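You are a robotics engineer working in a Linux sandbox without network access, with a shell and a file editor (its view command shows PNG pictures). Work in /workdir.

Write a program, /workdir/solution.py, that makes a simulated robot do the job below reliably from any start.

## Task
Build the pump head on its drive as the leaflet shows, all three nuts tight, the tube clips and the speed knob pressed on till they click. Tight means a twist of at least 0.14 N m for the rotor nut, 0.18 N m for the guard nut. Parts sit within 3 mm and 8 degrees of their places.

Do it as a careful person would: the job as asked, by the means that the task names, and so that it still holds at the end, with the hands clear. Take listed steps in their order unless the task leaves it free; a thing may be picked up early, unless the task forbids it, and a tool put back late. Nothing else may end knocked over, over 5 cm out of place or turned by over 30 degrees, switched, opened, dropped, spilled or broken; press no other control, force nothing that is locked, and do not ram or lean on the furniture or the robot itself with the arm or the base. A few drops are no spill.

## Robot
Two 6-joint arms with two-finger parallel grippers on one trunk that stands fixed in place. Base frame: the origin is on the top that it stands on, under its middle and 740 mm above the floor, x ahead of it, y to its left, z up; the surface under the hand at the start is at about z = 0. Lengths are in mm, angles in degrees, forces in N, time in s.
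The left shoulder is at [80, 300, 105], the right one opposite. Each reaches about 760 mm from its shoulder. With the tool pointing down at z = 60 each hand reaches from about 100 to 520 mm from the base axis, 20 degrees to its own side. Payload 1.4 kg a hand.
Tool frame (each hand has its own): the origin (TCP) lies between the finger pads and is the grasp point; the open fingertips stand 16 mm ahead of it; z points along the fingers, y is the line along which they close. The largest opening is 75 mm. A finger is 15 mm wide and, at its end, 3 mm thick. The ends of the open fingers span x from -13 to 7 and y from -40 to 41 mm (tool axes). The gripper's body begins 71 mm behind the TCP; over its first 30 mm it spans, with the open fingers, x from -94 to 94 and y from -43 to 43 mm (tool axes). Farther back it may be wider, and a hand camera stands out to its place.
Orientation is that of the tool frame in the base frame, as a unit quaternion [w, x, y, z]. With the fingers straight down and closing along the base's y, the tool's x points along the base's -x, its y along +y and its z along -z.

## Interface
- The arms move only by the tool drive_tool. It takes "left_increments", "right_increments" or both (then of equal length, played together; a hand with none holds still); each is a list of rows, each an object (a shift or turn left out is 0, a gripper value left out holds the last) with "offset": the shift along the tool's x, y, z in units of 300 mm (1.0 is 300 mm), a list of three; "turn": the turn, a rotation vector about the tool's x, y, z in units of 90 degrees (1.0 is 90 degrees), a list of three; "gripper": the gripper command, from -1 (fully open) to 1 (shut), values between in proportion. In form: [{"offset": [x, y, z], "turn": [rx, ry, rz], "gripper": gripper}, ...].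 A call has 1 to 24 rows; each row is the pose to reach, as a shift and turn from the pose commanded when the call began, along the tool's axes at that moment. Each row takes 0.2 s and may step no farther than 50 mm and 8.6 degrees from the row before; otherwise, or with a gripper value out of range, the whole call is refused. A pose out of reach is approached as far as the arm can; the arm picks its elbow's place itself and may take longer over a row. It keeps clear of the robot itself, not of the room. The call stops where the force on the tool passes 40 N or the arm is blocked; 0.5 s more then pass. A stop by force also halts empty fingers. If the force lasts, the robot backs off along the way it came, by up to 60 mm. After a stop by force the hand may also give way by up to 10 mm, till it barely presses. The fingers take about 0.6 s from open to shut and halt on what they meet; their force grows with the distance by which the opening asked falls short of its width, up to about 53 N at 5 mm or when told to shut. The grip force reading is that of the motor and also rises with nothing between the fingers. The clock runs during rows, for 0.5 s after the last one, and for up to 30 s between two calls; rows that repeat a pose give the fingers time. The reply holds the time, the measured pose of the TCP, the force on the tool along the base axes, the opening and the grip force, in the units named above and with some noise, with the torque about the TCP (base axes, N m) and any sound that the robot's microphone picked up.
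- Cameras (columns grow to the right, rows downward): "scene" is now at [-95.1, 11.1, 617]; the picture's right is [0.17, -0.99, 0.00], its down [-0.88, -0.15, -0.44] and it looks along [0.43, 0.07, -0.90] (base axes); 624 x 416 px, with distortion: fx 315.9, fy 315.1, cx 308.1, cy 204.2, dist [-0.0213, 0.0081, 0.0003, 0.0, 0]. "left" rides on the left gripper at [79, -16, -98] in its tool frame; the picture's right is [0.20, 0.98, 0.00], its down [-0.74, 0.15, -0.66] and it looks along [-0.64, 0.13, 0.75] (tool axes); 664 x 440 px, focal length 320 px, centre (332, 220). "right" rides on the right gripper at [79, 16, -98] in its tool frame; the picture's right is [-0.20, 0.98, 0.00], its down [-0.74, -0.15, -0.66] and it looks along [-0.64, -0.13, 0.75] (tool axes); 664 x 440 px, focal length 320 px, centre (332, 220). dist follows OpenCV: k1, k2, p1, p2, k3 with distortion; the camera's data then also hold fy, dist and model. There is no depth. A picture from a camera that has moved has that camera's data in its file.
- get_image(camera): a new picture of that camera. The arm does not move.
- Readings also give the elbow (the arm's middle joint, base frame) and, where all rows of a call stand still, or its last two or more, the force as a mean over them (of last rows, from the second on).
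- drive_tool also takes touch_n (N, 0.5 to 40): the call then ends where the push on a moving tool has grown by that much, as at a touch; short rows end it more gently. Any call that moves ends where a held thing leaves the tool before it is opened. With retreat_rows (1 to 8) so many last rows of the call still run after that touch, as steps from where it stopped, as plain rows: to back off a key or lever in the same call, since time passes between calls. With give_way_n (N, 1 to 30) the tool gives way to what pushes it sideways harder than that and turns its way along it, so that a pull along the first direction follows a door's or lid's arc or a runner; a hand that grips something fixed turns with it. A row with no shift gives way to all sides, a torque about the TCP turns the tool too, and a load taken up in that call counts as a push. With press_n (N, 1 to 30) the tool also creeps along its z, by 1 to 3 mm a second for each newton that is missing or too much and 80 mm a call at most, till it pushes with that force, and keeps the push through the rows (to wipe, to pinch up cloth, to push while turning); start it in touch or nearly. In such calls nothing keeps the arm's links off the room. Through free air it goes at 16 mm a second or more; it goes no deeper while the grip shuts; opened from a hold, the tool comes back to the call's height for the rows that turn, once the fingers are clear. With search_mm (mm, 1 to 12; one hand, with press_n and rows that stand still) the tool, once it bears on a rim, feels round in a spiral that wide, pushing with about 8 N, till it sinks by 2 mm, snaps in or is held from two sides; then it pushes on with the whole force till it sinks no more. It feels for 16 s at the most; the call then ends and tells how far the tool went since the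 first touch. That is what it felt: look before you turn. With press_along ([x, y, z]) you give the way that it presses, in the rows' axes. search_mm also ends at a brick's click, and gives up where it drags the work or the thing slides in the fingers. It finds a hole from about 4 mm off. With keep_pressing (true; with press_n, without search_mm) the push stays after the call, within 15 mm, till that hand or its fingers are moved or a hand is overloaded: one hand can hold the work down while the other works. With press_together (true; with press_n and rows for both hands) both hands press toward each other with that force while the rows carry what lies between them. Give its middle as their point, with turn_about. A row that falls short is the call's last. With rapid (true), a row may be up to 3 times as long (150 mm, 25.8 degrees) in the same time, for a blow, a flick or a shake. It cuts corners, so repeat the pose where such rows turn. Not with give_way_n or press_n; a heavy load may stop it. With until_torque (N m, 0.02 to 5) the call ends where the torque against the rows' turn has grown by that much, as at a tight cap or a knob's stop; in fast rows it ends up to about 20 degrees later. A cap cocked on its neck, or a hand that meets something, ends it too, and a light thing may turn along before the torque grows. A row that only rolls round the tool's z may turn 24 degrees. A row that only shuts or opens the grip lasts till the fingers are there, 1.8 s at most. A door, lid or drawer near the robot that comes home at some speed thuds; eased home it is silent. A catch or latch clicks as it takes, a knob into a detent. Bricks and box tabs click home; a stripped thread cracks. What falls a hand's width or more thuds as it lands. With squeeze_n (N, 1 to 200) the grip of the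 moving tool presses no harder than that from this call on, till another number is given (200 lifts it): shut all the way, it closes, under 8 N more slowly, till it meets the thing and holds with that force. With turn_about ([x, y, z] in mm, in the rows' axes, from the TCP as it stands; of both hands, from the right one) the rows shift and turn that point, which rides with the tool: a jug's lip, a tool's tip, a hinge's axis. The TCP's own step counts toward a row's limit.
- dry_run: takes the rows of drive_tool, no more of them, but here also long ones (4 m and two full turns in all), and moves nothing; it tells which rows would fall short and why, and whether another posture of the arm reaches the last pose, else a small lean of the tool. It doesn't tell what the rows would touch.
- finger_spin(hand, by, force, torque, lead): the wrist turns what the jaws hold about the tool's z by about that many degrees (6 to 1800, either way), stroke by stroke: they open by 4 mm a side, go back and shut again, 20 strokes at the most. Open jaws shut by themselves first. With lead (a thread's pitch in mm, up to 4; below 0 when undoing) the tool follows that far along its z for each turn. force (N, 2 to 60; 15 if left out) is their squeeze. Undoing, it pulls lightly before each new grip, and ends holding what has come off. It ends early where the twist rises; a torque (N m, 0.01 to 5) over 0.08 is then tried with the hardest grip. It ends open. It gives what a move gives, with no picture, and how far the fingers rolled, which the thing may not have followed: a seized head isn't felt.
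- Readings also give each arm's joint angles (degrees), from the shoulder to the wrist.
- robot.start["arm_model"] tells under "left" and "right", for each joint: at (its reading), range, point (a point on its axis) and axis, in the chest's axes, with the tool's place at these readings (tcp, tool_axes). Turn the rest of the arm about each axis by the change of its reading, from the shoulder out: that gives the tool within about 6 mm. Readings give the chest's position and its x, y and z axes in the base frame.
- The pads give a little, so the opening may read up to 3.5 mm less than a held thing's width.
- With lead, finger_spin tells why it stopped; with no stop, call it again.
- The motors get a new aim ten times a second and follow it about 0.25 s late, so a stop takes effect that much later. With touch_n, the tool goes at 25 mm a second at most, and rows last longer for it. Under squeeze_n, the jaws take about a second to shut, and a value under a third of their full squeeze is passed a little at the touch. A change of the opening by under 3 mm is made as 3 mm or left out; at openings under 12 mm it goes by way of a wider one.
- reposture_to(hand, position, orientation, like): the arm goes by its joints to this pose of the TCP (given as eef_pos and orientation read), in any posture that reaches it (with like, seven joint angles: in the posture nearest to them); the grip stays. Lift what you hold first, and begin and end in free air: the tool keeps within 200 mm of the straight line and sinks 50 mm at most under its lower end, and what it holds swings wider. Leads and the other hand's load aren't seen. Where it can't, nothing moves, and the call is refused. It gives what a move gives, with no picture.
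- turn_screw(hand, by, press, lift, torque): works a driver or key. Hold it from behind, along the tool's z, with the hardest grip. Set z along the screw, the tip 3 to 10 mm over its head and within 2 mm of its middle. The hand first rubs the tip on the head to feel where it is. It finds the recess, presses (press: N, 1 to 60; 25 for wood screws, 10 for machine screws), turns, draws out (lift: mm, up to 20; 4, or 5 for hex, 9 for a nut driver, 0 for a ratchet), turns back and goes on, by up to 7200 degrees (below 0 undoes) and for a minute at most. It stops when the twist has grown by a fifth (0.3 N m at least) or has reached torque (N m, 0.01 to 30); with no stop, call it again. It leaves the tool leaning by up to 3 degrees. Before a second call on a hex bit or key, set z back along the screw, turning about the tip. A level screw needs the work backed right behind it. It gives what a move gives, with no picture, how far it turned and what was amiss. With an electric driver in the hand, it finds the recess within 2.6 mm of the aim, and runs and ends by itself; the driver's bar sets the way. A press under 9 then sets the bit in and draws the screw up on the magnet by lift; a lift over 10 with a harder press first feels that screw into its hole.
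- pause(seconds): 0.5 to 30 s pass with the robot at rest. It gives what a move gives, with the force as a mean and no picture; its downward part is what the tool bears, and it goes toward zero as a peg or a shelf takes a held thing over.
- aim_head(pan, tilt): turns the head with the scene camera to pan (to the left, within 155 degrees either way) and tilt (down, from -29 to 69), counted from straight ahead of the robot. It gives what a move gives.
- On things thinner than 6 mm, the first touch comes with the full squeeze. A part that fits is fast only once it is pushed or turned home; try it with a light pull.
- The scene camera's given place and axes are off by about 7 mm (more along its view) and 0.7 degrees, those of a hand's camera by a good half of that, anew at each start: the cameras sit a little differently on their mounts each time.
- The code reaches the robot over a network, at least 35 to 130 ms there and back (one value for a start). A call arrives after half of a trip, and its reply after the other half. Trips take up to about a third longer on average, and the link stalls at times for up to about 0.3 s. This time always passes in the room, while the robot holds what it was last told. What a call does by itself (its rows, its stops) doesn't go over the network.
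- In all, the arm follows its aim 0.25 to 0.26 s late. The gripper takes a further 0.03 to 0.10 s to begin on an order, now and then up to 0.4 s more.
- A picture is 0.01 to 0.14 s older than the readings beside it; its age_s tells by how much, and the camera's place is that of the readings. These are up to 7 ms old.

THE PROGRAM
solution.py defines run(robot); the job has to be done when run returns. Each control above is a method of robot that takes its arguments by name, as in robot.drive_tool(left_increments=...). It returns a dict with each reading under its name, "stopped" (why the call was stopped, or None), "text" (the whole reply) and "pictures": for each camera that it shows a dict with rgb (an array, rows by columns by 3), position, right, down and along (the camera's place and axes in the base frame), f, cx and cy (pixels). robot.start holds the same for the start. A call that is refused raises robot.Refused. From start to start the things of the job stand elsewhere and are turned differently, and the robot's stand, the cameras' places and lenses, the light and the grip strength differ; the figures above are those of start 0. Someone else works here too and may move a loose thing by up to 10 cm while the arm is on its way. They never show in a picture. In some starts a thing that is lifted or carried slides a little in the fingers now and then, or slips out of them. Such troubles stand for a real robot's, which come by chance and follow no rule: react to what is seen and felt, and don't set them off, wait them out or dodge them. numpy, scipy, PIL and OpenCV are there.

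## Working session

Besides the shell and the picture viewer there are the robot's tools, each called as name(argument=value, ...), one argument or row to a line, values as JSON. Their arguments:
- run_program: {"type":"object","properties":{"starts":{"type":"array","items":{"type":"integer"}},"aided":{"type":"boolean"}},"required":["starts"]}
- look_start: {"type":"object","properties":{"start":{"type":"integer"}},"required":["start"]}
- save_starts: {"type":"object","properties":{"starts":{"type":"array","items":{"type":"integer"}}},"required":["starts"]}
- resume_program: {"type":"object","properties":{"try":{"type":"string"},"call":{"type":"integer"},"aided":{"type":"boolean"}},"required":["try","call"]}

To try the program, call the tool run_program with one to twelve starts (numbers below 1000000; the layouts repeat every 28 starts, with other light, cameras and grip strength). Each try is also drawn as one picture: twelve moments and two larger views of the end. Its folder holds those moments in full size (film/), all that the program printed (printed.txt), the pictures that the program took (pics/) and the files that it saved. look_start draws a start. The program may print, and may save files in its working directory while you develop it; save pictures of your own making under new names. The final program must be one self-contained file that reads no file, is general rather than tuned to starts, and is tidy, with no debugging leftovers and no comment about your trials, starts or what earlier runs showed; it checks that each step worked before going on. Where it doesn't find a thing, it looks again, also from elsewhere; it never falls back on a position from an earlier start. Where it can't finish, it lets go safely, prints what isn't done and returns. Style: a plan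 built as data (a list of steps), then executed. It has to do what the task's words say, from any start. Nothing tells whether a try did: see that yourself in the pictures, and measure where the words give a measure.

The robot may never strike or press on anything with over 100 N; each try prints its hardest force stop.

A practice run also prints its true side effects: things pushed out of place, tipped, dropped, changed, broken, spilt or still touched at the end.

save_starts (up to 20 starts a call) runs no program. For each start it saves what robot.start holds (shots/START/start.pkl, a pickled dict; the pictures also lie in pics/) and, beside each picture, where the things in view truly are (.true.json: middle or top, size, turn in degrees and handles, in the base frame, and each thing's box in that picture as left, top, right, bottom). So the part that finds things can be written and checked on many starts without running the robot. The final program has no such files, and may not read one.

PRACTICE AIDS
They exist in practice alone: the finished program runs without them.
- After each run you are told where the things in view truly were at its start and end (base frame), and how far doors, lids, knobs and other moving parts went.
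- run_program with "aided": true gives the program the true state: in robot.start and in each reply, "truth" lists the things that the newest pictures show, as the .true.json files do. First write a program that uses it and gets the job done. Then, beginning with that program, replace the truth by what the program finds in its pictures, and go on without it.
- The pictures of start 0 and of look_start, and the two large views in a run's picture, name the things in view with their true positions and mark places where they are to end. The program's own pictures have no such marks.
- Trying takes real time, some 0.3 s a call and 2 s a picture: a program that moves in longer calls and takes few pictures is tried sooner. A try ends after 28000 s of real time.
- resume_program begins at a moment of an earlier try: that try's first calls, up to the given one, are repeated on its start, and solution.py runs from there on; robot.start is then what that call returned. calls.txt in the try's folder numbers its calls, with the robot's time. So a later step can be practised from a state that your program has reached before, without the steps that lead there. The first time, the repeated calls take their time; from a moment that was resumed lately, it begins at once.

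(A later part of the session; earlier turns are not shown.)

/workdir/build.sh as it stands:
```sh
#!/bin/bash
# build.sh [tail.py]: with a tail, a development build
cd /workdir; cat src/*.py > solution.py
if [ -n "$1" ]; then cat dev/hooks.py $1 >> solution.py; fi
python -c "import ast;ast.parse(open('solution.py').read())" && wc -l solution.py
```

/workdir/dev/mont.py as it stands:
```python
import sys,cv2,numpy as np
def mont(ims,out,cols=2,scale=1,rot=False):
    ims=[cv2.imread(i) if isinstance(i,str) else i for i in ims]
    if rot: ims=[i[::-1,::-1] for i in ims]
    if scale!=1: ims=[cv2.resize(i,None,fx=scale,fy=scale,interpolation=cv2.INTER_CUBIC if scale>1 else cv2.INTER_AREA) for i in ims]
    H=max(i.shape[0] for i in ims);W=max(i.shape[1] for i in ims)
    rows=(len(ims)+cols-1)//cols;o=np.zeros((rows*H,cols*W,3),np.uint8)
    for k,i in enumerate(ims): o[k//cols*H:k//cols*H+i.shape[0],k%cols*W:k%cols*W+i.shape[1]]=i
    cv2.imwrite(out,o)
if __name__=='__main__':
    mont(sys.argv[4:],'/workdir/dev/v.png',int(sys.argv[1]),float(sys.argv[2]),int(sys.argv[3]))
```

```bash
cd /workdir; cat src/f_arm.py src/g_space.py
```

```text
# ---------------------------------------------------------------- the arms

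class Setback(Exception):
    """An action has not worked out and is to be tried afresh."""


OPEN = 75.0
ROW_STEP, ROW_TURN, ROWS = 46.0, 8.0, 24
PLAY = np.array([0.09, 0.07, 0.09, 0.12, 0.12, 0.15])
PRELOAD = np.array([0.7, 1.0, 1.3, 1.2, 1.0, 1.0])


class Link:
    """The calls to the robot, and its newest readings."""

    def __init__(self, robot):
        self.robot, self.readings = robot, robot.start

    def call(self, name, **arguments):
        try:
            reply = getattr(self.robot, name)(**arguments)
        except self.robot.Refused as refusal:
            raise Setback(f"{name} was refused: {refusal}") from refusal
        if "left_eef_pos" in reply:
            self.readings = reply
        return reply

    def picture(self, camera):
        return Picture(self.call("get_image", camera=camera)["pictures"][camera])


def paced(poses, speed):
    """Shares of a path for rows that start and end gently."""
    distances, angles = gap(poses[:-1], poses[1:])
    effort = np.r_[0, np.cumsum(np.maximum(distances / ROW_STEP, angles / ROW_TURN) + 1e-6)]
    steps = np.r_[0.5, np.ones(max(int(np.ceil(effort[-1] / speed - 0.9)), 0)), 0.4]
    return np.interp(np.cumsum(steps) / steps.sum() * effort[-1], effort, np.arange(len(poses)))


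def along(path, places):
    return np.stack([np.interp(places, np.arange(len(path)), column) for column in np.transpose(path)], axis=-1)


class Arm:
    """One arm. Joint angles are those that it reads; poses are true ones, as far as the filter knows them."""

    def __init__(self, link, filter_, hand):
        self.link, self.filter, self.hand = link, filter_, hand
        self.offset = filter_.add([1.0, 1.0, 1.0, 2.5, 2.5, 2.5])
        self.flex = filter_.add([0, 0.03, 0.06, 0.1, 0.35, 0], [0, 0.04, 0.1, 0.17, 0.6, 0])
        self.base = filter_.add([7, 5, 4, 0.5, 0.5, 0.1])
        self.play = filter_.add(PLAY)
        self.mount = filter_.add([3, 3, 3, 0.4, 0.4, 0.4])
        self.given_mount = inv(self.read_pose()) @ Picture(link.readings["pictures"][hand]).given_pose
        self.command, self.lag = self.read_pose(), np.zeros(6)
        self.joints = joint_angles(hand, self.command)
        self.held = self.grasp = None
        self.barred = []

    def reading(self, name):
        return self.link.readings[f"{self.hand}_{name}"]

    def read_pose(self):
        w, x, y, z = self.reading("orientation")
        return frame(Rotation.from_quat([x, y, z, w]).as_matrix(), self.reading("eef_pos"))

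    @property
    def opening(self):
        return float(self.reading("opening"))

    @property
    def aim(self):
        """The joint angles at which the present command would come to rest in free air."""
        return joint_angles(self.hand, self.command) + self.lag

    def _error(self, joints):
        mean = self.filter.mean
        return mean[self.offset] + mean[self.play] + mean[self.flex] * gravity_torques(joints)

    def _footing(self):
        base = shift(*arm_base(self.hand))
        return Estimate.exact(base) @ self.filter.twist(self.base) @ Estimate.exact(inv(base))

    def frames(self, joints):
        return self._footing().pose @ np.array(link_frames(self.hand, joints + self._error(joints)))

    def solve(self, poses):
        true = joint_angles(self.hand, inv(self._footing().pose) @ poses)
        return true - self._error(true - self._error(true))

    def locate(self):
        frames = link_frames(self.hand, self.joints + self._error(self.joints))
        turns = np.array([adjoint(inv(frames[6]) @ frames[i])[:, 3 + JOINT_AXES[i]] for i in range(6)]).T
        slope = np.zeros((6, STATES))
        slope[:, self.offset] = slope[:, self.play] = turns
        slope[:, self.flex] = turns * gravity_torques(self.joints)
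        return self._footing() @ Estimate(frames[6], slope)

    @property
    def pose(self):
        return self.frames(self.joints)[6]

    def lens(self):
        """The camera in the tool's frame."""
        return Estimate.exact(self.given_mount) @ self.filter.twist(self.mount)

    def camera(self):
        return self.locate() @ self.lens()

    def picture(self):
        picture = self.link.picture(self.hand)
        self.joints = joint_angles(self.hand, picture.given_pose @ inv(self.given_mount))
        return picture

    def balls(self, joints, opening, load=None):
        """Balls that fill the hand with its load, the wrist, and the forearm with the upper arm."""
        frames = self.frames(joints)
        hand = hand_balls(self.hand, opening)
        groups = [(6, hand if load is None else np.concatenate([hand, load]))] + list(LINK_BALLS.items())
        return [np.concatenate([apply(frames[link], balls[:, :3]),
                                np.broadcast_to(balls[:, 3:], frames.shape[1:-2] + (len(balls), 1))], axis=-1)
                for link, balls in groups]

    def _increments(self, poses):
        return [{"offset": (twist[:3] / 300).tolist(), "turn": (twist[3:] / 90).tolist()}
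                for twist in to_twist(inv(self.command) @ poses)]

    def admits(self, rows):
        """Asks the robot whether it would let the arm through these rows, and bars the first that it wouldn't."""
        rows = np.asarray(rows)[np.unique(np.linspace(0, len(rows) - 1, ROWS).round().astype(int))]
        increments = self._increments(tool_pose(self.hand, rows - self.lag))
        objection = re.search(r"\(row (\d+): the arm would meet", self.link.call("dry_run", **{f"{self.hand}_increments": increments})["text"])
        if objection:
            self.barred.append(rows[int(objection.group(1)) - 1])
        return not objection

    def play_rows(self, rows, opening=None, **options):
        """Runs rows of joint angles; tells whether all of them ran. A row that falls short is a setback."""
        poses = tool_pose(self.hand, np.asarray(rows) - self.lag)
        for first in range(0, len(poses), ROWS):
            some = poses[first:first + ROWS]
            increments = self._increments(some)
            if opening is not None:
                increments[0]["gripper"] = float(np.clip(1 - 2 * opening / OPEN, -1, 1))
            reply = self.link.call("drive_tool", **{f"{self.hand}_increments": increments}, **options)
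            before, self.command = self.joints, some[-1]
            self.joints = joint_angles(self.hand, self.read_pose())
            self.filter.fade(self.play, 0.95 * np.exp(-np.abs(self.joints - before).max() / 15), PLAY)
            short = any("out of reach" in key for key in reply)
            if short or reply["stopped"]:
                self.command, self.lag = self.read_pose(), np.zeros(6)
            if short:
                self.barred.append(self.joints)
                raise Setback("the arm fell short of a pose")
            if reply["stopped"]:
                return False
        return True

    def rows_through(self, waypoints, speed=1.0):
        """Rows from the present aim through joint angles, slowing down at each of them."""
        rows, start = [], self.aim
        for end in waypoints:
            path = np.linspace(start, end, 40)
            rows.extend(along(path, paced(tool_pose(self.hand, path), speed)))
            start = end
        return rows

    def move(self, waypoints, opening=None, speed=1.0):
        if not self.play_rows(self.rows_through(waypoints, speed), opening):
            raise Setback("the arm met something on its way")

    def line_rows(self, goal, step):
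        """Rows on the straight way from the present aim to a pose."""
        start = self.frames(self.aim)[6]
        distance, angle = gap(start, goal)
        count = int(max(distance / step, angle / (ROW_TURN * min(step / 15, 1)))) + 1
        rows = self.solve(np.array([blend(start, goal, (i + 1) / count) for i in range(count)]))
        if joint_room(rows).min() < 0:
            raise Setback("a straight move is out of the arm's reach")
        return rows

    def slide(self, goal, step=12.0, opening=None):
        if not self.play_rows(self.line_rows(goal, step), opening):
            raise Setback("the hand met something")

    def grip(self, opening, squeeze=200):
        self.play_rows([self.aim], opening, squeeze_n=squeeze)

    def settle(self, goal, point=(0, 0, 8), tolerance=0.5, tries=4):
        """Comes down onto a pose with the friction of every joint taken up the same way, and learns what is left."""
        joints, above = self.solve(np.array([goal, raised(goal, 7)]))
        rise = above - joints
        preload = np.where(rise < -0.15, -1, 1) * np.maximum(np.abs(rise), PRELOAD)
        if joint_room(joints) < 0:
            raise Setback("a pose is out of the arm's reach")
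        for _ in range(tries):
            rows = self.rows_through([joints + preload], 0.5) + [joints + preload * share for share in (0.7, 0.45, 0.2, 0)]
            if not self.play_rows(rows):
                raise Setback("the hand met something")
            miss = apply(self.pose, point) - apply(goal, point)
            good = norm(miss * (1, 1, 0.4)) < tolerance and gap(self.pose, goal)[1] < 1.5 * tolerance
            self.lag = self.lag + (self.joints - joints) * (1.0 if good else 0.85)
            if good:
                break
        return miss


# ---------------------------------------------------------------- keeping clear

FAR = 40.0
TRAVEL_MARGIN = 12.0


def robot_shape():
    shape = Shape().column(0, 0, 57, 0, 14).column(0, 0, 48, 0, 35).column(0, 0, 36, 0, 560).block(-50, 0, 170, 170, 530, 700)
    for hand in SIDE:
        shape.column(*arm_base(hand)[:2], 58, 0, 140).block(*arm_base(hand)[:2], 76, 204, 0, 3)
    return shape


ROBOT = robot_shape()


def ball_gaps(first, second):
    """The least gap between two sets of balls, for each of the first's leading indices."""
    distances = norm(first[..., :, None, :3] - second[..., None, :, :3], axis=-1)
    return (distances - first[..., :, None, 3] - second[..., None, :, 3]).min(axis=(-1, -2))


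def body_balls(thing):
    """Small balls on a held thing's corners, in the tool's frame."""
    corners = thing.shape.corners
    corners = corners[np.unique((corners / 5).round(), axis=0, return_index=True)[1]]
    return np.c_[apply(thing.within_parent().pose, corners), np.full(len(corners), 1.5)]


class Space:
    """The bench with the solids on it and the other arm, as one arm has to keep clear of them."""

    def __init__(self, arm, bodies, other_balls):
        self.arm, self.other_balls = arm, other_balls
        self.bodies = []
        for shape, pose in bodies + [(ROBOT, np.eye(4))]:
            hulls = [apply(pose, hull) for hull in shape.hulls]
            low, high = np.array([hull.min(axis=0) for hull in hulls]), np.array([hull.max(axis=0) for hull in hulls])
            self.bodies.append((moved_solids(shape.solids, pose).astype(np.float32), low, high))

    def clearance(self, balls, far=FAR):
        """The least gap between any of the balls and the bench or a solid, for each leading index."""
        flat = balls.reshape(-1, 4).astype(np.float32)
        gaps = np.minimum(flat[:, 2] - flat[:, 3], far)
        tops, bottoms = (flat[:, :3] + flat[:, 3:] + far).T.copy(), (flat[:, :3] - flat[:, 3:] - far).T.copy()
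        for solids, low, high in self.bodies:
            near = np.flatnonzero(np.all((tops > low.min(axis=0)[:, None]) & (bottoms < high.max(axis=0)[:, None]), axis=0))
            for planes, solid_low, solid_high in zip(solids, low, high) if len(near) else ():
                some = near[np.all((tops[:, near] > solid_low[:, None]) & (bottoms[:, near] < solid_high[:, None]), axis=0)]
                beyond = np.maximum(flat[some, :3] @ planes[:, :3].T + planes[:, 3], -5).max(axis=1, initial=-5)
                boxed = norm(np.maximum(np.maximum(solid_low - flat[some, :3], flat[some, :3] - solid_high), 0), axis=1)
                gaps[some] = np.minimum(gaps[some], np.where(beyond > 0, np.maximum(beyond, boxed), beyond) - flat[some, 3])
        return gaps.reshape(balls.shape[:-1]).min(axis=-1)

    def room(self, joints, opening, load=None, far=FAR):
        """The clearance of the arm at each set of joint angles; below zero where it can't be."""
        room = np.full(joints.shape[:-1], -50.0)
        fit = joint_room(joints) > 1.5
        for barred in self.arm.barred:
            fit &= np.abs(joints - barred).max(axis=-1) > 6
        if fit.any():
            hand, upper, forearm, wrist = self.arm.balls(joints[fit], opening, load)
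            coarse = np.concatenate([hand[:, :2 * len(FINGER_BALLS):3], hand[:, hand[0, :, 3] > 12], wrist], axis=1)
            limits = [self.clearance(np.concatenate([hand, wrist, forearm, upper[:, 3:]], axis=1), far),
                      ball_gaps(coarse, upper), ball_gaps(np.concatenate([coarse, forearm], axis=1), self.other_balls) - 25]
            room[fit] = np.min(limits, axis=0)
        return room

    def route(self, goal, opening, load=None):
        """Joint angles to pass through from the present aim to the goal."""
        start, rng = self.arm.aim, np.random.default_rng(1)
        ends = np.array([start, goal])
        end_poses = self.arm.frames(ends)[6]
        end_room = self.room(ends, opening, load)

        def free(path):
            away = norm(self.arm.frames(path)[6][:, None, :3, 3] - end_poses[:, :3, 3], axis=-1)
            wanted = np.minimum((end_room - 1.5 + 0.25 * away).min(axis=1), TRAVEL_MARGIN)
            return self.room(path, opening, load, TRAVEL_MARGIN + 1) >= wanted

        lifted = [self.arm.solve(raised(end_poses, height)) for height in (30, 70, 120)]
        drawn_in = [ends + (0, -back, bend, -10, 0, 0) for back, bend in ((12, 0), (25, 10), (40, 25), (25, -15))]
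        nodes = np.concatenate(lifted + drawn_in)
        for count in (0, 40, 200):
            middles = start + (goal - start) * rng.random((count, 1)) + (0, -15, 0, -15, 0, 0)
            nodes = np.concatenate([nodes, middles + rng.normal(size=(count, 6)) * (20, 15, 20, 20, 15, 30)])
            nodes = nodes[joint_room(nodes) > 2]
            nodes = nodes[free(nodes)] if len(nodes) else nodes
            way = self._shortest(np.concatenate([ends, nodes]), free)
            if way is not None:
                return way
        raise Setback("no free way was found for the arm")

    @staticmethod
    def _shortest(nodes, free):
        """The shortest free way from the first node to the second, checking only the edges that it would use."""
        sweeps = norm((nodes[:, None] - nodes) * (7, 7, 6, 4, 3, 2.5), axis=-1)
        costs, checked = sweeps + 60, set()
        while len(checked) < 120:
            lengths, before = dijkstra(costs, indices=0, return_predecessors=True)
            if not np.isfinite(lengths[1]):
                return None
            way = [1]
            while way[0]:
                way.insert(0, before[way[0]])
            for edge in zip(way, way[1:]):
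                if edge not in checked:
                    checked.add(edge)
                    if not free(np.linspace(*nodes[list(edge)], int(sweeps[edge] / 12) + 2)).all():
                        costs[edge] = np.inf
                        break
            else:
                return nodes[way[1:]]
        return None
```

```bash
cd /workdir; cat src/h_bench.py src/j_carry.py
```

```text
# ---------------------------------------------------------------- the bench as the program knows it

GOOD_MATCH = 0.42
SLACK_LOOSE, SLACK_HELD = (3, 3, 0.5, 1, 1, 5), (3, 0.3, 3, 1, 8, 1)
VIEW_RAY = unit(np.array([0.0, -0.2, 1.0]))


class Bench:
    """The arms and the things, and the looks that keep their estimates true."""

    def __init__(self, robot):
        self.link, self.filter = Link(robot), Filter()
        self.arms = [Arm(self.link, self.filter, hand) for hand in SIDE]
        self.head_mount = self.filter.add([5, 5, 8, 0.6, 0.6, 0.6])
        self.things = []
        self.drive = self.add("drive", "drive")

    def add(self, name, kind):
        self.things.append(Thing(self.filter, name, KINDS[kind]))
        return self.things[-1]

    def placed(self, but=()):
        return [thing for thing in self.things if thing.anchor is not None and thing not in but]

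    def other(self, arm):
        return self.arms[1 - self.arms.index(arm)]

    def space(self, arm, but=(), alone=False):
        """What an arm has to keep clear of; alone, the other arm counts as parked."""
        other = self.other(arm)
        balls = np.concatenate(other.balls(parked(other) if alone else other.joints, OPEN))
        return Space(arm, [(thing.shape, thing.pose) for thing in self.placed([arm.held, *but])], balls[balls[:, 3] > 7])

    def blockers(self, eye, shape, pose, but=(), arm=None):
        """The solids that may hide a shape from a camera, in the camera's frame."""
        target = apply(inv(eye) @ pose, shape.centre)
        bodies = [(thing.shape, inv(eye) @ thing.pose) for thing in self.placed(but)]
        solids = [moved_solids(gripper_shape(round(arm.opening, 1)).solids, inv(arm.lens().pose))] if arm else []
        for body, place in bodies:
            centre = apply(place, body.centre)
            nearest = unit(target) * np.clip(centre @ unit(target), 0, norm(target))
            if norm(centre - nearest) < body.radius + shape.radius:
                solids.append(moved_solids(body.solids, place))
        return np.concatenate(solids + [np.zeros((0, FACES, 4))])

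    def see_fingers(self, arm, picture):
        shape, expected = gripper_shape(round(arm.opening, 1)), arm.lens().inverse()
        found = picture.match(shape, [(expected.pose, self.filter.spread(expected) + MATCH_FLOOR)], [])
        if found and found[0][0].quality > 0.6:
            self.filter.take_match(lambda: arm.lens().inverse(), found[0][0], (0, 0, 0), 2.5)

    def see(self, arm, picture, thing, slack=None):
        """Matches a thing near where it is expected. True if it is there, False if not, None if out of sight."""
        def relation():
            return arm.camera().inverse() @ thing.locate()

        slack = (SLACK_HELD if thing is arm.held else SLACK_LOOSE) if slack is None else slack
        expected = relation()
        tight = self.filter.spread(expected) + MATCH_FLOOR
        loose = tight + spread_in(thing.within_parent().pose, thing.shape.centre, slack)
        blockers = self.blockers(arm.camera().pose, thing.shape, thing.pose, [thing], arm)
        outline = picture.outline(thing.shape, expected.pose, blockers)
        if outline.weights.sum() < 22 or outline.share < 0.15:
            return None
        stayed = picture.match(thing.shape, [(expected.pose, tight)], blockers, 2)
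        moved = picture.match(thing.shape, [(expected.pose, loose)], blockers, 2)
        if not stayed or not moved:
            return None
        match = stayed[0][0]
        has_moved = moved[0][0].quality > match.quality + 0.06
        if has_moved:
            match = moved[0][0]
        if match.quality < GOOD_MATCH + 0.05 * has_moved:
            return False
        if has_moved:
            thing.loosen(slack)
        self.filter.take_match(relation, match, thing.shape.centre)
        return True

    def look(self, arm, things):
        """Takes a picture and matches the things in it, in this order."""
        picture = arm.picture()
        return {thing: self.see(arm, picture, thing) for thing in things}

    def supports(self, point):
        """The heights at which something might stand near a point."""
        heights = {0.0}
        for thing in self.placed():
            local = apply(inv(thing.pose), point)
            if thing.name in TOPS and np.all(np.abs(local[:2]) < np.array(TOPS[thing.name][:2]) + 12):
                heights.add(round(thing.pose[2, 3] + TOPS[thing.name][2], 1))
        return sorted(heights)

    def guesses(self, thing, eye, reach):
        """Poses with sigmas in which a thing might rest on the line of sight to where it is thought to be."""
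        shape, sight = thing.shape, thing.centre - eye
        step = float(np.clip(900 / shape.radius, 10, 30))
        for rest in thing.kind.rests:
            stand = resting(shape, rest.turn)
            tilting = 8 if rest.cost is None and rest.period == 360 else 1.5
            for height in [10.0, 0.0] if thing.name == "guard" else self.supports(thing.centre):
                place = eye + sight * (height + apply(stand, shape.centre)[2] - eye[2]) / sight[2]
                for yaw in np.arange(0, max(rest.period, 1), step):
                    yield (shift(place[0], place[1], height) @ rot_z(yaw) @ stand,
                           (reach, reach, 0.3 * tilting, tilting, tilting, 0.4 * step if rest.period else 0.01))

    def identify(self, arm, picture, thing, reach):
        """Finds how a thing rests, within a reach of where it is thought to be. Gives the quality of the match."""
        camera = arm.camera()
        guesses, drafts = [], {}
        for pose, sigmas in self.guesses(thing, thing.seen_from, reach):
            expected = camera.inverse() @ Estimate.exact(pose)
            guesses.append((expected.pose, self.filter.spread(expected) + spread_in(pose, thing.shape.centre, sigmas)))
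            drafts[id(expected.pose)] = pose, sigmas
        blockers = self.blockers(camera.pose, thing.shape, thing.pose, [thing], arm)
        found = picture.match(thing.shape, guesses, blockers, 8)
        if not found or found[0][0].quality < GOOD_MATCH:
            return 0.0
        match, guess, _ = found[0]
        thing.put(*drafts[id(guess)])
        self.filter.take_match(lambda: arm.camera().inverse() @ thing.locate(), match, thing.shape.centre)
        thing.hand_to(None)
        thing.seen_close = True
        return match.quality

    def travel(self, arm, joints, opening=None):
        """Brings an arm to joint angles on a free way, after parking the other one."""
        other = self.other(arm)
        if np.abs(other.joints - parked(other)).max() > 10 and np.abs(joints - parked(arm)).max() > 10:
            self.travel(other, parked(other))
        load = body_balls(arm.held) if arm.held else None
        for _ in range(4):
            way = self.space(arm).route(joints, max(arm.opening, opening or 0), load)
            if arm.admits(arm.rows_through(way)):
                return arm.move(way, opening)
        raise Setback("the robot's own body is in the arm's way")

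    def viewpoints(self, arm, thing, distance, earlier=(), point=None):
        """Joint angles from which an arm's camera sees a thing well and not as before, with their costs."""
        point = thing.centre if point is None else point
        bearings, tilts = np.meshgrid(np.arange(0, 360, 15), (-15, 0, 15, 30, 45, 60))
        poses, lens = pointing(bearings.ravel(), tilts.ravel()), arm.lens().pose
        sights = (poses @ lens)[:, :3, :3] @ VIEW_RAY
        poses[:, :3, 3] = point - sights * distance - (poses @ lens)[:, :3, 3]
        joints = arm.solve(poses)
        room = self.space(arm, alone=True).room(joints, OPEN, body_balls(arm.held) if arm.held else None)
        costs = (np.abs(angle_between(sights, -UP) - 35) / 12 + np.abs(joints - arm.joints).max(axis=1) / 60
                 + np.maximum(20 - joint_room(joints), 0) / 8 + np.maximum(25 - room, 0) / 6)
        for sight in earlier:
            costs += 8 * np.exp(-angle_between(sights, sight) / 20)
        samples = apply(thing.pose, thing.shape.corners[::len(thing.shape.corners) // 30 + 1]) + UP
        solids = np.concatenate([moved_solids(other.shape.solids, other.pose) for other in self.placed([thing])]
                                + [ROBOT.solids])
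        return sorted(((costs[i] + 12 * hidden(point - sights[i] * distance, samples, solids).mean(), arm, joints[i], sights[i])
                       for i in np.flatnonzero((room > 8) & (joint_room(joints) > 4))), key=lambda view: view[0])

    def go_to_view(self, thing, distance, earlier, arms=None, point=None):
        """Brings a camera to a new view of a thing, and notes its line of sight among the earlier ones."""
        for farther in (1, 1.4, 1.9):
            views = sorted((view for arm in arms or self.arms
                            for view in self.viewpoints(arm, thing, distance * farther, earlier, point)), key=lambda view: view[0])
            for _, arm, joints, sight in views[:3]:
                try:
                    self.travel(arm, joints, None if arm.held else OPEN)
                except Setback:
                    continue
                earlier.append(sight)
                return arm
        raise Setback(f"no view of the {thing.name} is in reach")


TOPS = {"drive": (112, 70, DECK), "board": (92, 65, 14.0), "guard": (78, 28, GUARD_HEIGHT)}


def parked(arm):
    return np.array([50.0 * SIDE[arm.hand], 2, -2, -25, 0, 0])


# ---------------------------------------------------------------- choosing grasps

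Site = namedtuple("Site", "pose heights tipping cost pressed")
Hold = namedtuple("Hold", "cost turn gap lean")
Leg = namedtuple("Leg", "arm grasp take put site")
LIFT = (0, 5, 20, 45)
LEG_COST = 25.0
LOWEST = np.array([(87, 0, -108, 19), (-84, 0, -46, 11), (4, 0, 12, 1.5), (-4, 0, 12, 1.5)])


def posture_costs(arm, poses, heights):
    """Costs of tool poses that are left straight upward, from the joints' room and the bench top alone."""
    room = joint_room(arm.solve(raised(poses[None], np.array([0, heights[-1]]).reshape((2,) + (1,) * (poses.ndim - 2))))).min(axis=0)
    above = (apply(poses, LOWEST[:, :3])[..., 2] - LOWEST[:, 3]).min(axis=-1)
    tilt = np.degrees(np.arctan2(-poses[..., 2, 0], -poses[..., 2, 2]))
    costs = np.maximum(16 - room, 0) ** 2 / 25 + ((tilt - 10) / 22) ** 2 + (np.degrees(poses[..., 2, 1]) / 8) ** 2
    return np.where((room > 4) & (above > 0.8) & (poses[..., 2, 2] < -0.3), costs, np.inf)


def crowding_costs(space, poses, heights, opening):
    room = space.room(space.arm.solve(raised(poses[None], np.array(heights, float)[:, None])), opening, far=10)
    costs = 12 * np.exp((0.8 - room[1:].min(axis=0)) / 2) + 3 * np.exp((0.8 - room[0]) / 1.5)
    return np.where(room.min(axis=0) > 0.6, costs, np.inf)


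def best_hold(space, site, turns, grasp_pose, width, gaps=(7, 3)):
    """The best of a thing's like turns for a grasp at a site, and how far the fingers can open there."""
    poses = site.pose @ turns @ grasp_pose
    costs = posture_costs(space.arm, poses, site.heights)
    some = np.argsort(costs)[:np.isfinite(costs).sum()]
    best = Hold(np.inf, None, 0, 0)
    for extra, gap_ in enumerate(gaps):
        some = some[costs[some] + 4 * extra < best.cost]
        if len(some):
            total = costs[some] + 4 * extra + crowding_costs(space, poses[some], site.heights, min(width + 2 * gap_, OPEN))
            if total.min() < best.cost:
                best = Hold(total.min(), turns[some[total.argmin()]], gap_, 0)
    return best


class CarryPlanner:
    """Finds the grasps that bring a thing from one site to another, by way of resting sites if need be."""

    def __init__(self, bench, thing, sites, shunned):
        self.kind, self.sites = thing.kind, sites
        self.spaces = [bench.space(arm, [thing], alone=True) for arm in bench.arms]
        grasps_ = self.kind.grasps
        self.own_costs = np.array([grasp.cost for grasp in grasps_], float)
        poses = np.array([grasp.pose for grasp in grasps_])
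        self.costs = np.array([[posture_costs(arm, site.pose @ self.kind.turns[:, None] @ poses, site.heights).min(axis=0)
                                for arm in bench.arms] for site in sites])
        for arm, index, cost in shunned:
            self.costs[0, bench.arms.index(arm), index] += cost
        self.extra = {(0, bench.arms.index(arm), index): cost for arm, index, cost in shunned}
        self.holds = {}
        index = {(tuple(apply(grasp.pose, (0, 10, 0)).round(2) - grasp.pose[:3, 3].round(2)), tuple(grasp.point),
                  round(norm(grasp.pose[:3, 3] - grasp.point)), grasp.tilt): i for i, grasp in enumerate(grasps_)}
        self.leaned = {lean: np.array([index.get(key[:3] + (wrap(key[3] + lean),), i) for key, i in index.items()])
                       for lean in (0, -10, 10, -20, 20, -30, 30)}

    def _put_costs(self):
        """For each site, arm and grasp the cost of letting go there, and the lean with which the thing is let go."""
        leans = np.array(list(self.leaned))
        tipping = np.array([site.tipping for site in self.sites])[:, None, None]
        costs = np.array([np.where(abs(lean) <= tipping, self.costs[:, :, others] + abs(lean) / 5, np.inf)
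                          for lean, others in self.leaned.items()])
        return costs.min(axis=0) + self.own_costs, leans[costs.argmin(axis=0)]

    def _check(self, key):
        site, arm, index = key
        grasp = self.kind.grasps[index]
        gaps = (3,) if site == len(self.sites) - 1 else (7, 3)
        self.holds[key] = best_hold(self.spaces[arm], self.sites[site], self.kind.turns, grasp.pose, grasp.width, gaps)
        self.costs[key] = self.holds[key].cost + self.extra.get(key, 0)

    def first_leg(self):
        """The first leg of the cheapest way and that way's cost; clearances are checked only where it leads."""
        while True:
            put, leans = self._put_costs()
            count = len(self.sites)
            legs = (self.costs.reshape(count, 1, -1) + put.reshape(1, count, -1))
            weights = legs.min(axis=2) + LEG_COST + np.array([site.cost for site in self.sites])
            lengths, before = dijkstra(weights, indices=0, return_predecessors=True)
            if not np.isfinite(lengths[-1]):
                return None, np.inf
            way = [count - 1]
            while way[0]:
                way.insert(0, before[way[0]])
            keys = []
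            for source, target in zip(way, way[1:]):
                arm, index = np.unravel_index(legs[source, target].argmin(), put.shape[1:])
                lean = leans[target, arm, index]
                keys.append(((source, arm, index), (target, arm, self.leaned[lean][index]), lean))
            unchecked = [key for take, put_, _ in keys for key in (take, put_) if key not in self.holds]
            if not unchecked:
                take, put_, lean = keys[0]
                return Leg(self.spaces[take[1]].arm, take[2], self.holds[take], self.holds[put_]._replace(lean=lean),
                           self.sites[put_[0]]), lengths[-1]
            for key in unchecked:
                self._check(key)
```

```bash
cd /workdir; cat src/k_skills.py dev/hooks.py dev/x1.py dev/fake.py dev/lib.py
```

```text
# ---------------------------------------------------------------- taking, putting and fitting

Seat = namedtuple("Seat", "parent pose entry")


def seat_site(seat):
    return Site(seat.parent.pose @ seat.pose, (0, 5, seat.entry / 2 + 5, seat.entry + 14), 0, 0, False)


def inspect(bench, thing):
    """Looks at a loose thing from close by until it is clear how it lies."""
    earlier = []
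    for reach in (6, 12, 20):
        arm = bench.go_to_view(thing, 150 + 1.2 * thing.shape.radius, earlier)
        picture = arm.picture()
        bench.see(arm, picture, bench.drive)
        if bench.identify(arm, picture, thing, reach):
            return arm
    raise Setback(f"the {thing.name} is not where it was seen")


def take(bench, thing, leg):
    """Grasps a thing, lifts it and makes sure how it sits in the fingers."""
    arm, grasp = leg.arm, thing.kind.grasps[leg.grasp]
    thing.relabel(leg.take.turn)
    opening = min(grasp.width + 2 * leg.take.gap, OPEN)
    bench.travel(arm, arm.solve(raised(thing.pose @ grasp.pose, LIFT[-1])), OPEN)
    if bench.look(arm, [thing])[thing] is False:
        raise Setback(f"the {thing.name} has moved")
    goal = thing.pose @ grasp.pose
    over = np.clip(apply(thing.pose, thing.shape.corners)[:, 2].max() + 4 - apply(goal, (0, 0, 14))[2], 12, 30)
    arm.slide(raised(goal, over + 8), 20, opening)
    arm.settle(raised(goal, over), tolerance=0.3 + leg.take.gap / 7, tries=3)
    if bench.look(arm, [thing])[thing] is False:
        raise Setback(f"the {thing.name} has moved")
    goal = thing.pose @ grasp.pose
    if norm((arm.pose - goal)[:2, 3]) > 0.6 + leg.take.gap / 7:
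        arm.settle(raised(goal, over), tolerance=0.3 + leg.take.gap / 7, tries=2)
    arm.slide(goal, 6)
    short = arm.pose[2, 3] - goal[2, 3]
    if short > 0.8:
        arm.slide(raised(goal, -min(short, 3)), 3)
    if arm.pose[2, 3] - goal[2, 3] > 3:
        raise Setback(f"the fingers came down on something beside the {thing.name}")
    thing.hand_to(arm)
    arm.held, arm.grasp = thing, grasp
    arm.grip(0, thing.kind.squeeze)
    if not holds(arm):
        raise Setback(f"the fingers have not closed on the {thing.name}")
    thing.loosen((0.6, 4, 0.6, 3, 1, 3), grasp.point)
    thing.pin(inv(grasp.pose), (50, 0.3, 50, 0.7, 50, 0.7), grasp.point)
    arm.slide(raised(goal, LIFT[-1]), 15)
    check_hold(bench, arm)


def holds(arm):
    return -4.5 < arm.opening - arm.grasp.width < 2.5


def check_hold(bench, arm, things=()):
    seen = bench.look(arm, [arm.held, *things])
    if not holds(arm) or seen[arm.held] is False:
        raise Setback(f"the {arm.held.name} has slipped")
    return seen


def let_go(bench, arm, parent, gap_=3, lift=45):
    thing = arm.held
    thing.hand_to(parent)
    arm.held = None
    arm.lag = arm.lag + (arm.joints - arm.aim) * 0
    arm.grip(min(arm.grasp.width + 2 * gap_, OPEN))
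    arm.slide(raised(arm.pose, lift), 12)


def carrying(arm, pose):
    """The tool's pose that puts the held thing at a pose."""
    return pose @ inv(arm.held.within_parent().pose)


SEARCH = [(0, 0), (0, 0), (1.2, 0), (-1.2, 0), (0, 1.0), (0, -1.0), (2.4, 0), (-2.4, 0)]


def engage(bench, arm, seat):
    """Brings the held thing over its seat and a little way on."""
    thing = arm.held
    hold = best_hold(bench.space(arm, alone=True), seat_site(seat), thing.kind.turns,
                     inv(thing.within_parent().pose), arm.grasp.width, (3,))
    if not np.isfinite(hold.cost):
        raise Setback(f"the {thing.name} can't reach its seat with this grasp")
    seat = seat._replace(pose=seat.pose @ hold.turn)
    family = [bench.drive] + [other for other in bench.placed([thing]) if other is seat.parent and other is not bench.drive]

    def place(height):
        return raised(seat.parent.pose @ seat.pose, height)

    def height():
        return thing.pose[2, 3] - place(0)[2, 3]

    bench.travel(arm, arm.solve(carrying(arm, place(seat.entry + 14))))
    check_hold(bench, arm, family)
    for ahead, aside in SEARCH:
        for _ in range(4):
            offset = shift(*(-unit(arm.pose[:3, 0] * (1, 1, 0)) * ahead + unit(arm.pose[:3, 1] * (1, 1, 0)) * aside))
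            arm.settle(carrying(arm, offset @ place(seat.entry + 4)), thing.within_parent().pose[:3, 3], 0.45)
            check_hold(bench, arm, family)
            miss = to_twist(inv(offset @ place(seat.entry + 4)) @ thing.pose)
            note("miss", miss)
            if norm(miss[:2]) < 0.6 and norm(miss[3:]) < 1.2:
                break
        arm.slide(carrying(arm, offset @ place(seat.entry - 8)), 3)
        note("down", to_twist(inv(place(seat.entry)) @ thing.pose), arm.reading("force"))
        if height() < seat.entry - 4:
            return seat
        wiggle(arm, 2.0, 0)
        note("wiggled", to_twist(inv(place(seat.entry)) @ thing.pose), arm.reading("force"))
        if height() < seat.entry - 4:
            return seat
        arm.slide(carrying(arm, place(seat.entry + 10)), 8)
    raise Setback(f"the {thing.name} did not go onto its seat")


def wiggle(arm, radius, twist):
    """Circles the command and twists it to and fro about the held thing's axis, keeping the push."""
    pivot, aim = shift(*arm.held.pose[:3, 3]), arm.frames(arm.aim)[6]
    turns = np.radians(np.arange(1, 13) * 60)
    swell = np.minimum(np.arange(1, 13) / 2, 1) * np.minimum(np.arange(11, -1, -1) / 4, 1)
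    moves = shift(radius * swell * np.cos(turns), radius * swell * np.sin(turns), 0) @ pivot @ rot_z(twist * swell * np.sin(turns * 0.75))
    arm.play_rows(arm.solve(moves @ inv(pivot) @ aim))


def sink(bench, arm, seat):
    """Lowers a thing that has gone onto its seat all the way."""
    thing, stuck = arm.held, 0
    home = seat.parent.pose @ seat.pose
    while stuck < 4:
        height = thing.pose[2, 3] - home[2, 3]
        goal = max(height - 12, -4)
        arm.slide(carrying(arm, raised(home, goal)), 4)
        reached = thing.pose[2, 3] - home[2, 3]
        note("sink", round(goal, 1), to_twist(inv(home) @ thing.pose), arm.reading("force"))
        if reached < 1.5:
            return
        if reached > goal + 5:
            stuck += 1
            wiggle(arm, 1.5, 2.5 * stuck)
    raise Setback(f"the {thing.name} is stuck on the way to its seat")


def fit(bench, thing, seat):
    inspect(bench, thing)
    leg, cost = CarryPlanner(bench, thing, [Site(thing.pose, LIFT, 0, 0, False), seat_site(seat)], []).first_leg()
    if leg is None:
        raise Setback(f"no grasp brings the {thing.name} to its seat")
    note("leg", leg.arm.hand, thing.kind.grasps[leg.grasp][1:], round(cost, 1), leg.take.gap)
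    take(bench, thing, leg)
    seat = engage(bench, leg.arm, seat)
    sink(bench, leg.arm, seat)
    let_go(bench, leg.arm, seat.parent)
    thing.loosen((1, 1, 2, 2, 2, 2))
    thing.pin(seat.pose, (0.25, 0.25, 1, 0.4, 0.4, 3))
    note("placed", bench.look(leg.arm, [bench.drive, thing]).values(), to_twist(inv(seat.pose) @ thing.within_parent().pose))
    return leg.arm
# development hooks, exec'd after the program's source
import pickle,time,os,sys,traceback
sys.path.insert(0,'/workdir/dev')
from mont import mont
np.set_printoptions(precision=2,suppress=True,linewidth=200)
DEV=type('D',(),dict(n=0,t=0,pic=0,truth=[],items=[],log=[],cur=None,bench=None,calls=0))
def note(*a):
    with open('notes.txt','a') as f: print(f'[{DEV.calls} t{DEV.t:.0f} p{DEV.pic}]',*a,file=f)
_call=Link.call
def call(self,name,**k):
    r=_call(self,name,**k); DEV.calls+=1
    if 'time' in r: DEV.t=r['time']
    if r.get('truth'): DEV.truth=r['truth']
    DEV.log.append((name,k,{a:b for a,b in r.items() if a!='pictures'}))
    odd={a:b for a,b in r.items() if not any(a.endswith(e) for e in ('eef_pos','orientation','force','torque','opening','angles','elbow','z of','text','time','pictures','truth','tilt','chest position','chest axes')) and b}
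    if odd and name!='dry_run': note('REPLY',name,odd)
    return r
Link.call=call
def flush():
    p=DEV.cur
    if p is None: return
    im=cv2.resize((255*(p.rgb[:,:,::-1]/255)**.8).astype('u1'),None,fx=2,fy=2,interpolation=cv2.INTER_CUBIC)
    for uv,c in zip(DEV.items,itertools.cycle([(0,255,0),(255,0,255),(0,255,255),(255,255,0)])):
        for q in uv*2+.5: cv2.circle(im,tuple((q*16).astype(int)),11,c,-1,cv2.LINE_AA,4)
    cv2.imwrite(f'o{DEV.pic:03d}.jpg',im if p.size[0]==624 else im[::-1,::-1],[1,88]); DEV.items=[]; DEV.cur=None
_pic=Link.picture
def picture(self,camera):
    flush(); p=_pic(self,camera); DEV.pic+=1; DEV.cur=p
    if DEV.bench is not None: pickle.dump((camera,p.rgb.astype('u1'),p.given_pose,p.focal,p.middle,p.distortion,snapshot(DEV.bench),DEV.truth),open(f'k{DEV.pic:03d}.pkl','wb')) if os.environ.get('KEEP','1')=='1' else 0
    return p
Link.picture=picture
def snapshot(b):
    f=b.filter; u=f.used; ref=lambda p: None if p is None else (p.hand if isinstance(p,Arm) else b.things.index(p))
    return dict(mean=f.mean[:u].copy(),cov=f.cov[:u,:u].astype('f8'),readings={k:v for k,v in b.link.readings.items() if k not in('pictures','truth')},
      arms=[{**{k:getattr(a,k) for k in('given_mount','command','lag','joints','barred')},'held':ref(a.held),'grasp':a.grasp and tuple(a.grasp)} for a in b.arms],
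      things=[(t.name,[k for k in KINDS if KINDS[k] is t.kind][0],ref(t.parent),{k:v for k,v in vars(t).items() if k not in('filter','name','kind','shape','parent','block')}) for t in b.things])
def restore(b,s):
    for name,kind,_,_ in s['things'][len(b.things):]: b.add(name,kind)
    u=len(s['mean']); b.filter.mean[:u]=s['mean']; b.filter.cov[:u,:u]=s['cov']
    de=lambda p: None if p is None else ([a for a in b.arms if a.hand==p][0] if isinstance(p,str) else b.things[p])
    for t,(n,k,p,d) in zip(b.things,s['things']): vars(t).update(d); t.parent=de(p)
    for a,d in zip(b.arms,s['arms']): vars(a).update(d); a.held=de(d['held']); a.grasp=d['grasp'] and Grasp(*d['grasp'])
    b.link.readings={**b.link.readings,**s['readings']}
_tm=Filter.take_match
def take_match(self,relation,match,centre,doubt=1.0):
    DEV.last=(match,to_twist(shift(*-np.array(centre))@inv(relation().pose)@match.pose@shift(*centre))); _tm(self,relation,match,centre,doubt)
Filter.take_match=take_match
def show(bench,arm,picture,thing):
    eye=arm.camera().pose
    DEV.items.append(picture.outline(thing.shape,inv(eye)@thing.pose,bench.blockers(eye,thing.shape,thing.pose,[thing],arm)).pixels)
_see=Bench.see
def see(self,arm,picture,thing,*a,**k):
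    DEV.last=None; r=_see(self,arm,picture,thing,*a,**k)
    if r is not None: show(self,arm,picture,thing); note('   see',thing.name,r,*((round(DEV.last[0].quality,2),round(DEV.last[0].share,2),DEV.last[1].round(1)) if DEV.last else ()))
    return r
Bench.see=see
_id=Bench.identify
def identify(self,arm,picture,thing,*a,**k):
    r=_id(self,arm,picture,thing,*a,**k); show(self,arm,picture,thing); note('   identify',thing.name,r,thing.centre.round(1),'tilt',angle_between(thing.pose[:3,2],UP).round()); return r
Bench.identify=identify
_init=Bench.__init__
def init(self,robot): _init(self,robot); DEV.bench=self
Bench.__init__=init
def checkpoint(name): pickle.dump((DEV.calls,DEV.pic,snapshot(DEV.bench)),open(f'cp_{name}.pkl','wb')); note('CHECKPOINT',name,DEV.calls,'cpu',round(time.process_time()))
def finish(): flush(); pickle.dump(DEV.log,open('log.pkl','wb')); note('END cpu',round(time.process_time()))
NAMES={'pump drive':'drive','pump rotor':'rotor','rotor plate':'plate','roller':'roller','rotor nut':'brass nut','guard nut':'black nut','tube track':'track','rotor guard':'guard','speed knob':'knob','blue tube clip':'blue clip','red tube clip':'red clip'}
def seed(bench,truth):
    for t in truth:
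        if t['name'] not in NAMES: continue
        k=NAMES[t['name']]; th=bench.drive if k=='drive' else bench.add(k,k)
        P=shift(*t['centre'])@rot_z(t['yaw'])@rot_x(t['tilt'])@shift(*-th.shape.centre)
        if k=='drive': P[2,3]=0
        th.put(P,(3,3,.05,.02,.02,1) if k=='drive' else (3,3,1,1,1,2)); th.seen_from=np.array([-95,0,617.])
    KINDS['leaflet']=Kind(Shape().solid(np.array([(489+.3*z+d,y,z) for z in (0,280) for y in (-150,275) for d in (0,20)])),None,[],[],0,None)
    bench.add('leaflet','leaflet').put(np.eye(4),[0]*6)
def calibrate(bench,arm):
    bench.see_fingers(arm,arm.picture()); earlier=[]
    for d in (280,240,200,220):
        bench.go_to_view(bench.drive,d,earlier,[arm],apply(bench.drive.pose,(-10,0,60))); p=arm.picture(); bench.see(arm,p,bench.drive,np.zeros(6)); bench.see_fingers(arm,p)
    m=bench.filter.mean; note(arm.hand,m[arm.offset],m[arm.base],m[arm.mount])
def run(robot):
    bench=Bench(robot)
    try:
        for a in bench.arms: a.move([parked(a)])
        bench.link.call('aim_head',pan=0,tilt=55); bench.link.picture('scene'); seed(bench,DEV.truth)
        for a in bench.arms: calibrate(bench,a)
        by=lambda n:[t for t in bench.things if t.name==n]; d=bench.drive; rotor=by('rotor')[0]
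        checkpoint('cal'); fit(bench,rotor,Seat(d,shift(*SHAFT,DECK),47)); checkpoint('rotor')
        for r,(i,j) in zip(by('roller'),QUARTERS): fit(bench,r,Seat(rotor,shift(18*i,18*j,7),27))
        checkpoint('rollers'); fit(bench,by('plate')[0],Seat(rotor,shift(0,0,26),21)); checkpoint('plate')
    except Exception: note(traceback.format_exc()); print(traceback.format_exc()[-600:])
    finally: finish()
from lib import *
class FakeRobot:
    class Refused(Exception): pass
    def __init__(s,n): s.start=pickle.load(open(f'/workdir/shots/{n}/start.pkl','rb'))
import glob,sys,pickle,json,time,os
sys.path.insert(0,'/workdir/dev')
for _f in sorted(glob.glob('/workdir/src/*.py')): exec(compile(open(_f).read(),_f,'exec'))
from mont import mont
np.set_printoptions(precision=2,suppress=True,linewidth=170)
NONE=np.zeros((0,FACES,4))
def draw(p,items,size=420,pad=14,flip=True):
    """items: (shape,pose,blockers)"""
    U=[p.outline(*it).pixels for it in items]; uv=np.concatenate(U)
    if not len(uv): uv=np.array([[0,0],p.size])
    lo=np.maximum(uv.min(0)-pad,0).astype(int);hi=np.minimum(uv.max(0)+pad,p.size).astype(int); s=size/(hi-lo).max()
    im=cv2.resize((255*(p.rgb[lo[1]:hi[1],lo[0]:hi[0],::-1]/255)**.8).astype('u1'),None,fx=s,fy=s,interpolation=cv2.INTER_CUBIC)
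    for u,c in zip(U,itertools.cycle([(0,255,0),(255,0,255),(0,255,255),(255,255,0)])):
        for q in (u-lo+.5)*s-.5: cv2.circle(im,tuple((q*16).astype(int)),12,c,-1,cv2.LINE_AA,4)
    return np.ascontiguousarray(im[::-1,::-1] if flip else im)
def label(im,t): cv2.putText(im,t,(3,16),0,.5,(0,0,255),2); return im
```

View /workdir/start0/pics/000_scene.png

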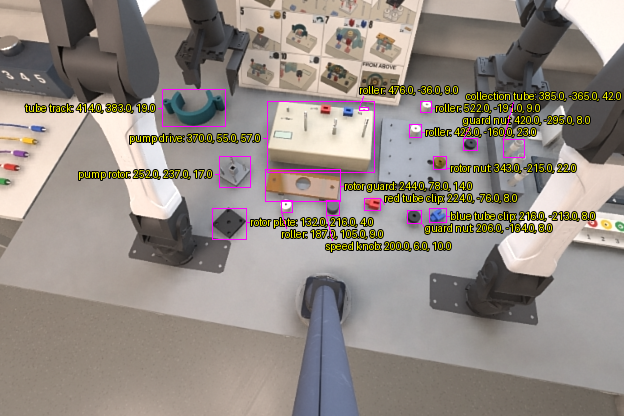

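```bash
cd /workdir; ./build.sh dev/x1.py
```

```text
1667 solution.py
```

run_program(
  starts=[1,4],
  aided=true,
)

```text
start 1: the program ran to its end; ended at 135 s after 102 calls; force stops 0; side effects: ph roller1 is still touched; picture: runs/010_start1/film.png
truly, at the start (base frame, mm): pump drive middle [405.0, 67.0, 57.0], turned -90.0 degrees; pump rotor middle [347.0, 257.0, 17.0], turned -100.0 degrees; rotor plate middle [298.0, 383.0, 4.0], turned -97.0 degrees; tube track middle [486.0, 383.0, 19.0], turned 9.0 degrees; rotor guard middle [251.0, 102.0, 14.0], turned -85.0 degrees; roller middle [180.0, -122.0, 9.0], turned 126.0 degrees; roller middle [375.0, -306.0, 9.0], turned 164.0 degrees; roller middle [217.0, -13.0, 9.0], turned -92.0 degrees; roller middle [173.0, 23.0, 9.0], turned 55.0 degrees; rotor nut middle [159.0, -51.0, 8.0], turned -133.0 degrees; guard nut middle [258.0, -242.0, 8.0], turned -130.0 degrees; guard nut middle [265.0, -304.0, 8.0], turned 88.0 degrees; blue tube clip middle [456.0, -84.0, 8.0], turned 156.0 degrees; red tube clip middle [206.0, -296.0, 8.0], turned 54.0 degrees; speed knob middle [452.0, -211.0, 24.0], turned 91.0 degrees; collection tube middle [385.0, -365.0, 42.0], turned -90.0 degrees
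truly, at the end (base frame, mm): pump drive middle [405.0, 67.0, 57.0], turned -90.0 degrees; pump rotor middle [415.0, 94.0, 72.0], turned -89.0 degrees; rotor plate middle [298.0, 383.0, 4.0], turned -97.0 degrees; tube track middle [486.0, 383.0, 19.0], turned 9.0 degrees; rotor guard middle [251.0, 102.0, 14.0], turned -85.0 degrees; roller middle [398.0, 76.0, 72.0], turned 155.0 degrees; roller middle [375.0, -306.0, 9.0], turned 164.0 degrees; roller middle [217.0, -13.0, 9.0], turned -92.0 degrees; roller middle [173.0, 23.0, 9.0], turned 55.0 degrees; rotor nut middle [159.0, -51.0, 8.0], turned -133.0 degrees; guard nut middle [258.0, -242.0, 8.0], turned -130.0 degrees; guard nut middle [265.0, -304.0, 8.0], turned 88.0 degrees; blue tube clip middle [456.0, -84.0, 8.0], turned 156.0 degrees; red tube clip middle [206.0, -296.0, 8.0], turned 54.0 degrees; speed knob middle [452.0, -211.0, 24.0], turned 91.0 degrees; guard rest middle [251.0, 102.0, 5.0], turned -85.0 degrees
Traceback (most recent call last):
  File "solution.py", line 1664, in run
    for r,(i,j) in zip(by('roller'),QUARTERS): fit(bench,r,Seat(rotor,shift(18*i,18*j,7),27))
                                               ~~~^^^^^^^^^^^^^^^^^^^^^^^^^^^^^^^^^^^^^^^^^^^
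  File "solution.py", line 1570, in fit
    sink(bench, leg.arm, seat)
    ~~~~^^^^^^^^^^^^^^^^^^^^^^
  File "solution.py", line 1559, in sink
    raise Setback(f"the {thing.name} is stuck on the way to its seat")
<run_path>.Setback: the roller is stuck on the way to its seat

start 4: the program ran to its end; ended at 258 s after 188 calls; force stops 0; side effects: ph roller3 is still touched; picture: runs/010_start4/film.png
truly, at the start (base frame, mm): pump drive middle [379.0, 76.0, 57.0], turned -87.0 degrees; pump rotor middle [344.0, 299.0, 17.0], turned 100.0 degrees; rotor plate middle [245.0, 269.0, 4.0], turned 103.0 degrees; tube track middle [398.0, 439.0, 19.0], turned 115.0 degrees; rotor guard middle [237.0, 87.0, 14.0], turned -92.0 degrees; roller middle [170.0, 7.0, 9.0], turned 165.0 degrees; roller middle [444.0, -76.0, 9.0], turned 132.0 degrees; roller middle [279.0, -72.0, 9.0], turned 12.0 degrees; roller middle [330.0, -139.0, 23.0], turned -42.0 degrees; rotor nut middle [504.0, -221.0, 8.0], turned 48.0 degrees; guard nut middle [217.0, -54.0, 8.0], turned 108.0 degrees; guard nut middle [351.0, -74.0, 8.0], turned 59.0 degrees; blue tube clip middle [169.0, -240.0, 8.0], turned -147.0 degrees; red tube clip middle [482.0, -289.0, 8.0], turned -63.0 degrees; speed knob middle [292.0, -309.0, 10.0], turned -108.0 degrees; collection tube middle [385.0, -365.0, 42.0], turned -90.0 degrees
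truly, at the end (base frame, mm): pump drive middle [379.0, 76.0, 57.0], turned -87.0 degrees; pump rotor middle [388.0, 103.0, 72.0], turned 92.0 degrees; rotor plate middle [245.0, 269.0, 4.0], turned 103.0 degrees; tube track middle [398.0, 439.0, 19.0], turned 115.0 degrees; rotor guard middle [237.0, 87.0, 14.0], turned -92.0 degrees; roller middle [371.0, 85.0, 72.0], turned -89.0 degrees; roller middle [370.0, 120.0, 72.0], turned 134.0 degrees; roller middle [406.0, 86.0, 72.0], turned -30.0 degrees; roller middle [330.0, -139.0, 23.0], turned -42.0 degrees; rotor nut middle [504.0, -221.0, 8.0], turned 48.0 degrees; guard nut middle [217.0, -54.0, 8.0], turned 108.0 degrees; guard nut middle [351.0, -74.0, 8.0], turned 59.0 degrees; blue tube clip middle [169.0, -240.0, 8.0], turned -147.0 degrees; red tube clip middle [482.0, -289.0, 8.0], turned -63.0 degrees; speed knob middle [292.0, -309.0, 10.0], turned -108.0 degrees; manifold tank middle [365.0, -600.0, 49.0], turned -90.0 degrees
Traceback (most recent call last):
  File "solution.py", line 1664, in run
    for r,(i,j) in zip(by('roller'),QUARTERS): fit(bench,r,Seat(rotor,shift(18*i,18*j,7),27))
                                               ~~~^^^^^^^^^^^^^^^^^^^^^^^^^^^^^^^^^^^^^^^^^^^
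  File "solution.py", line 1570, in fit
    sink(bench, leg.arm, seat)
    ~~~~^^^^^^^^^^^^^^^^^^^^^^
  File "solution.py", line 1559, in sink
    raise Setback(f"the {thing.name} is stuck on the way to its seat")
<run_path>.Setback: the roller is stuck on the way to its seat
```

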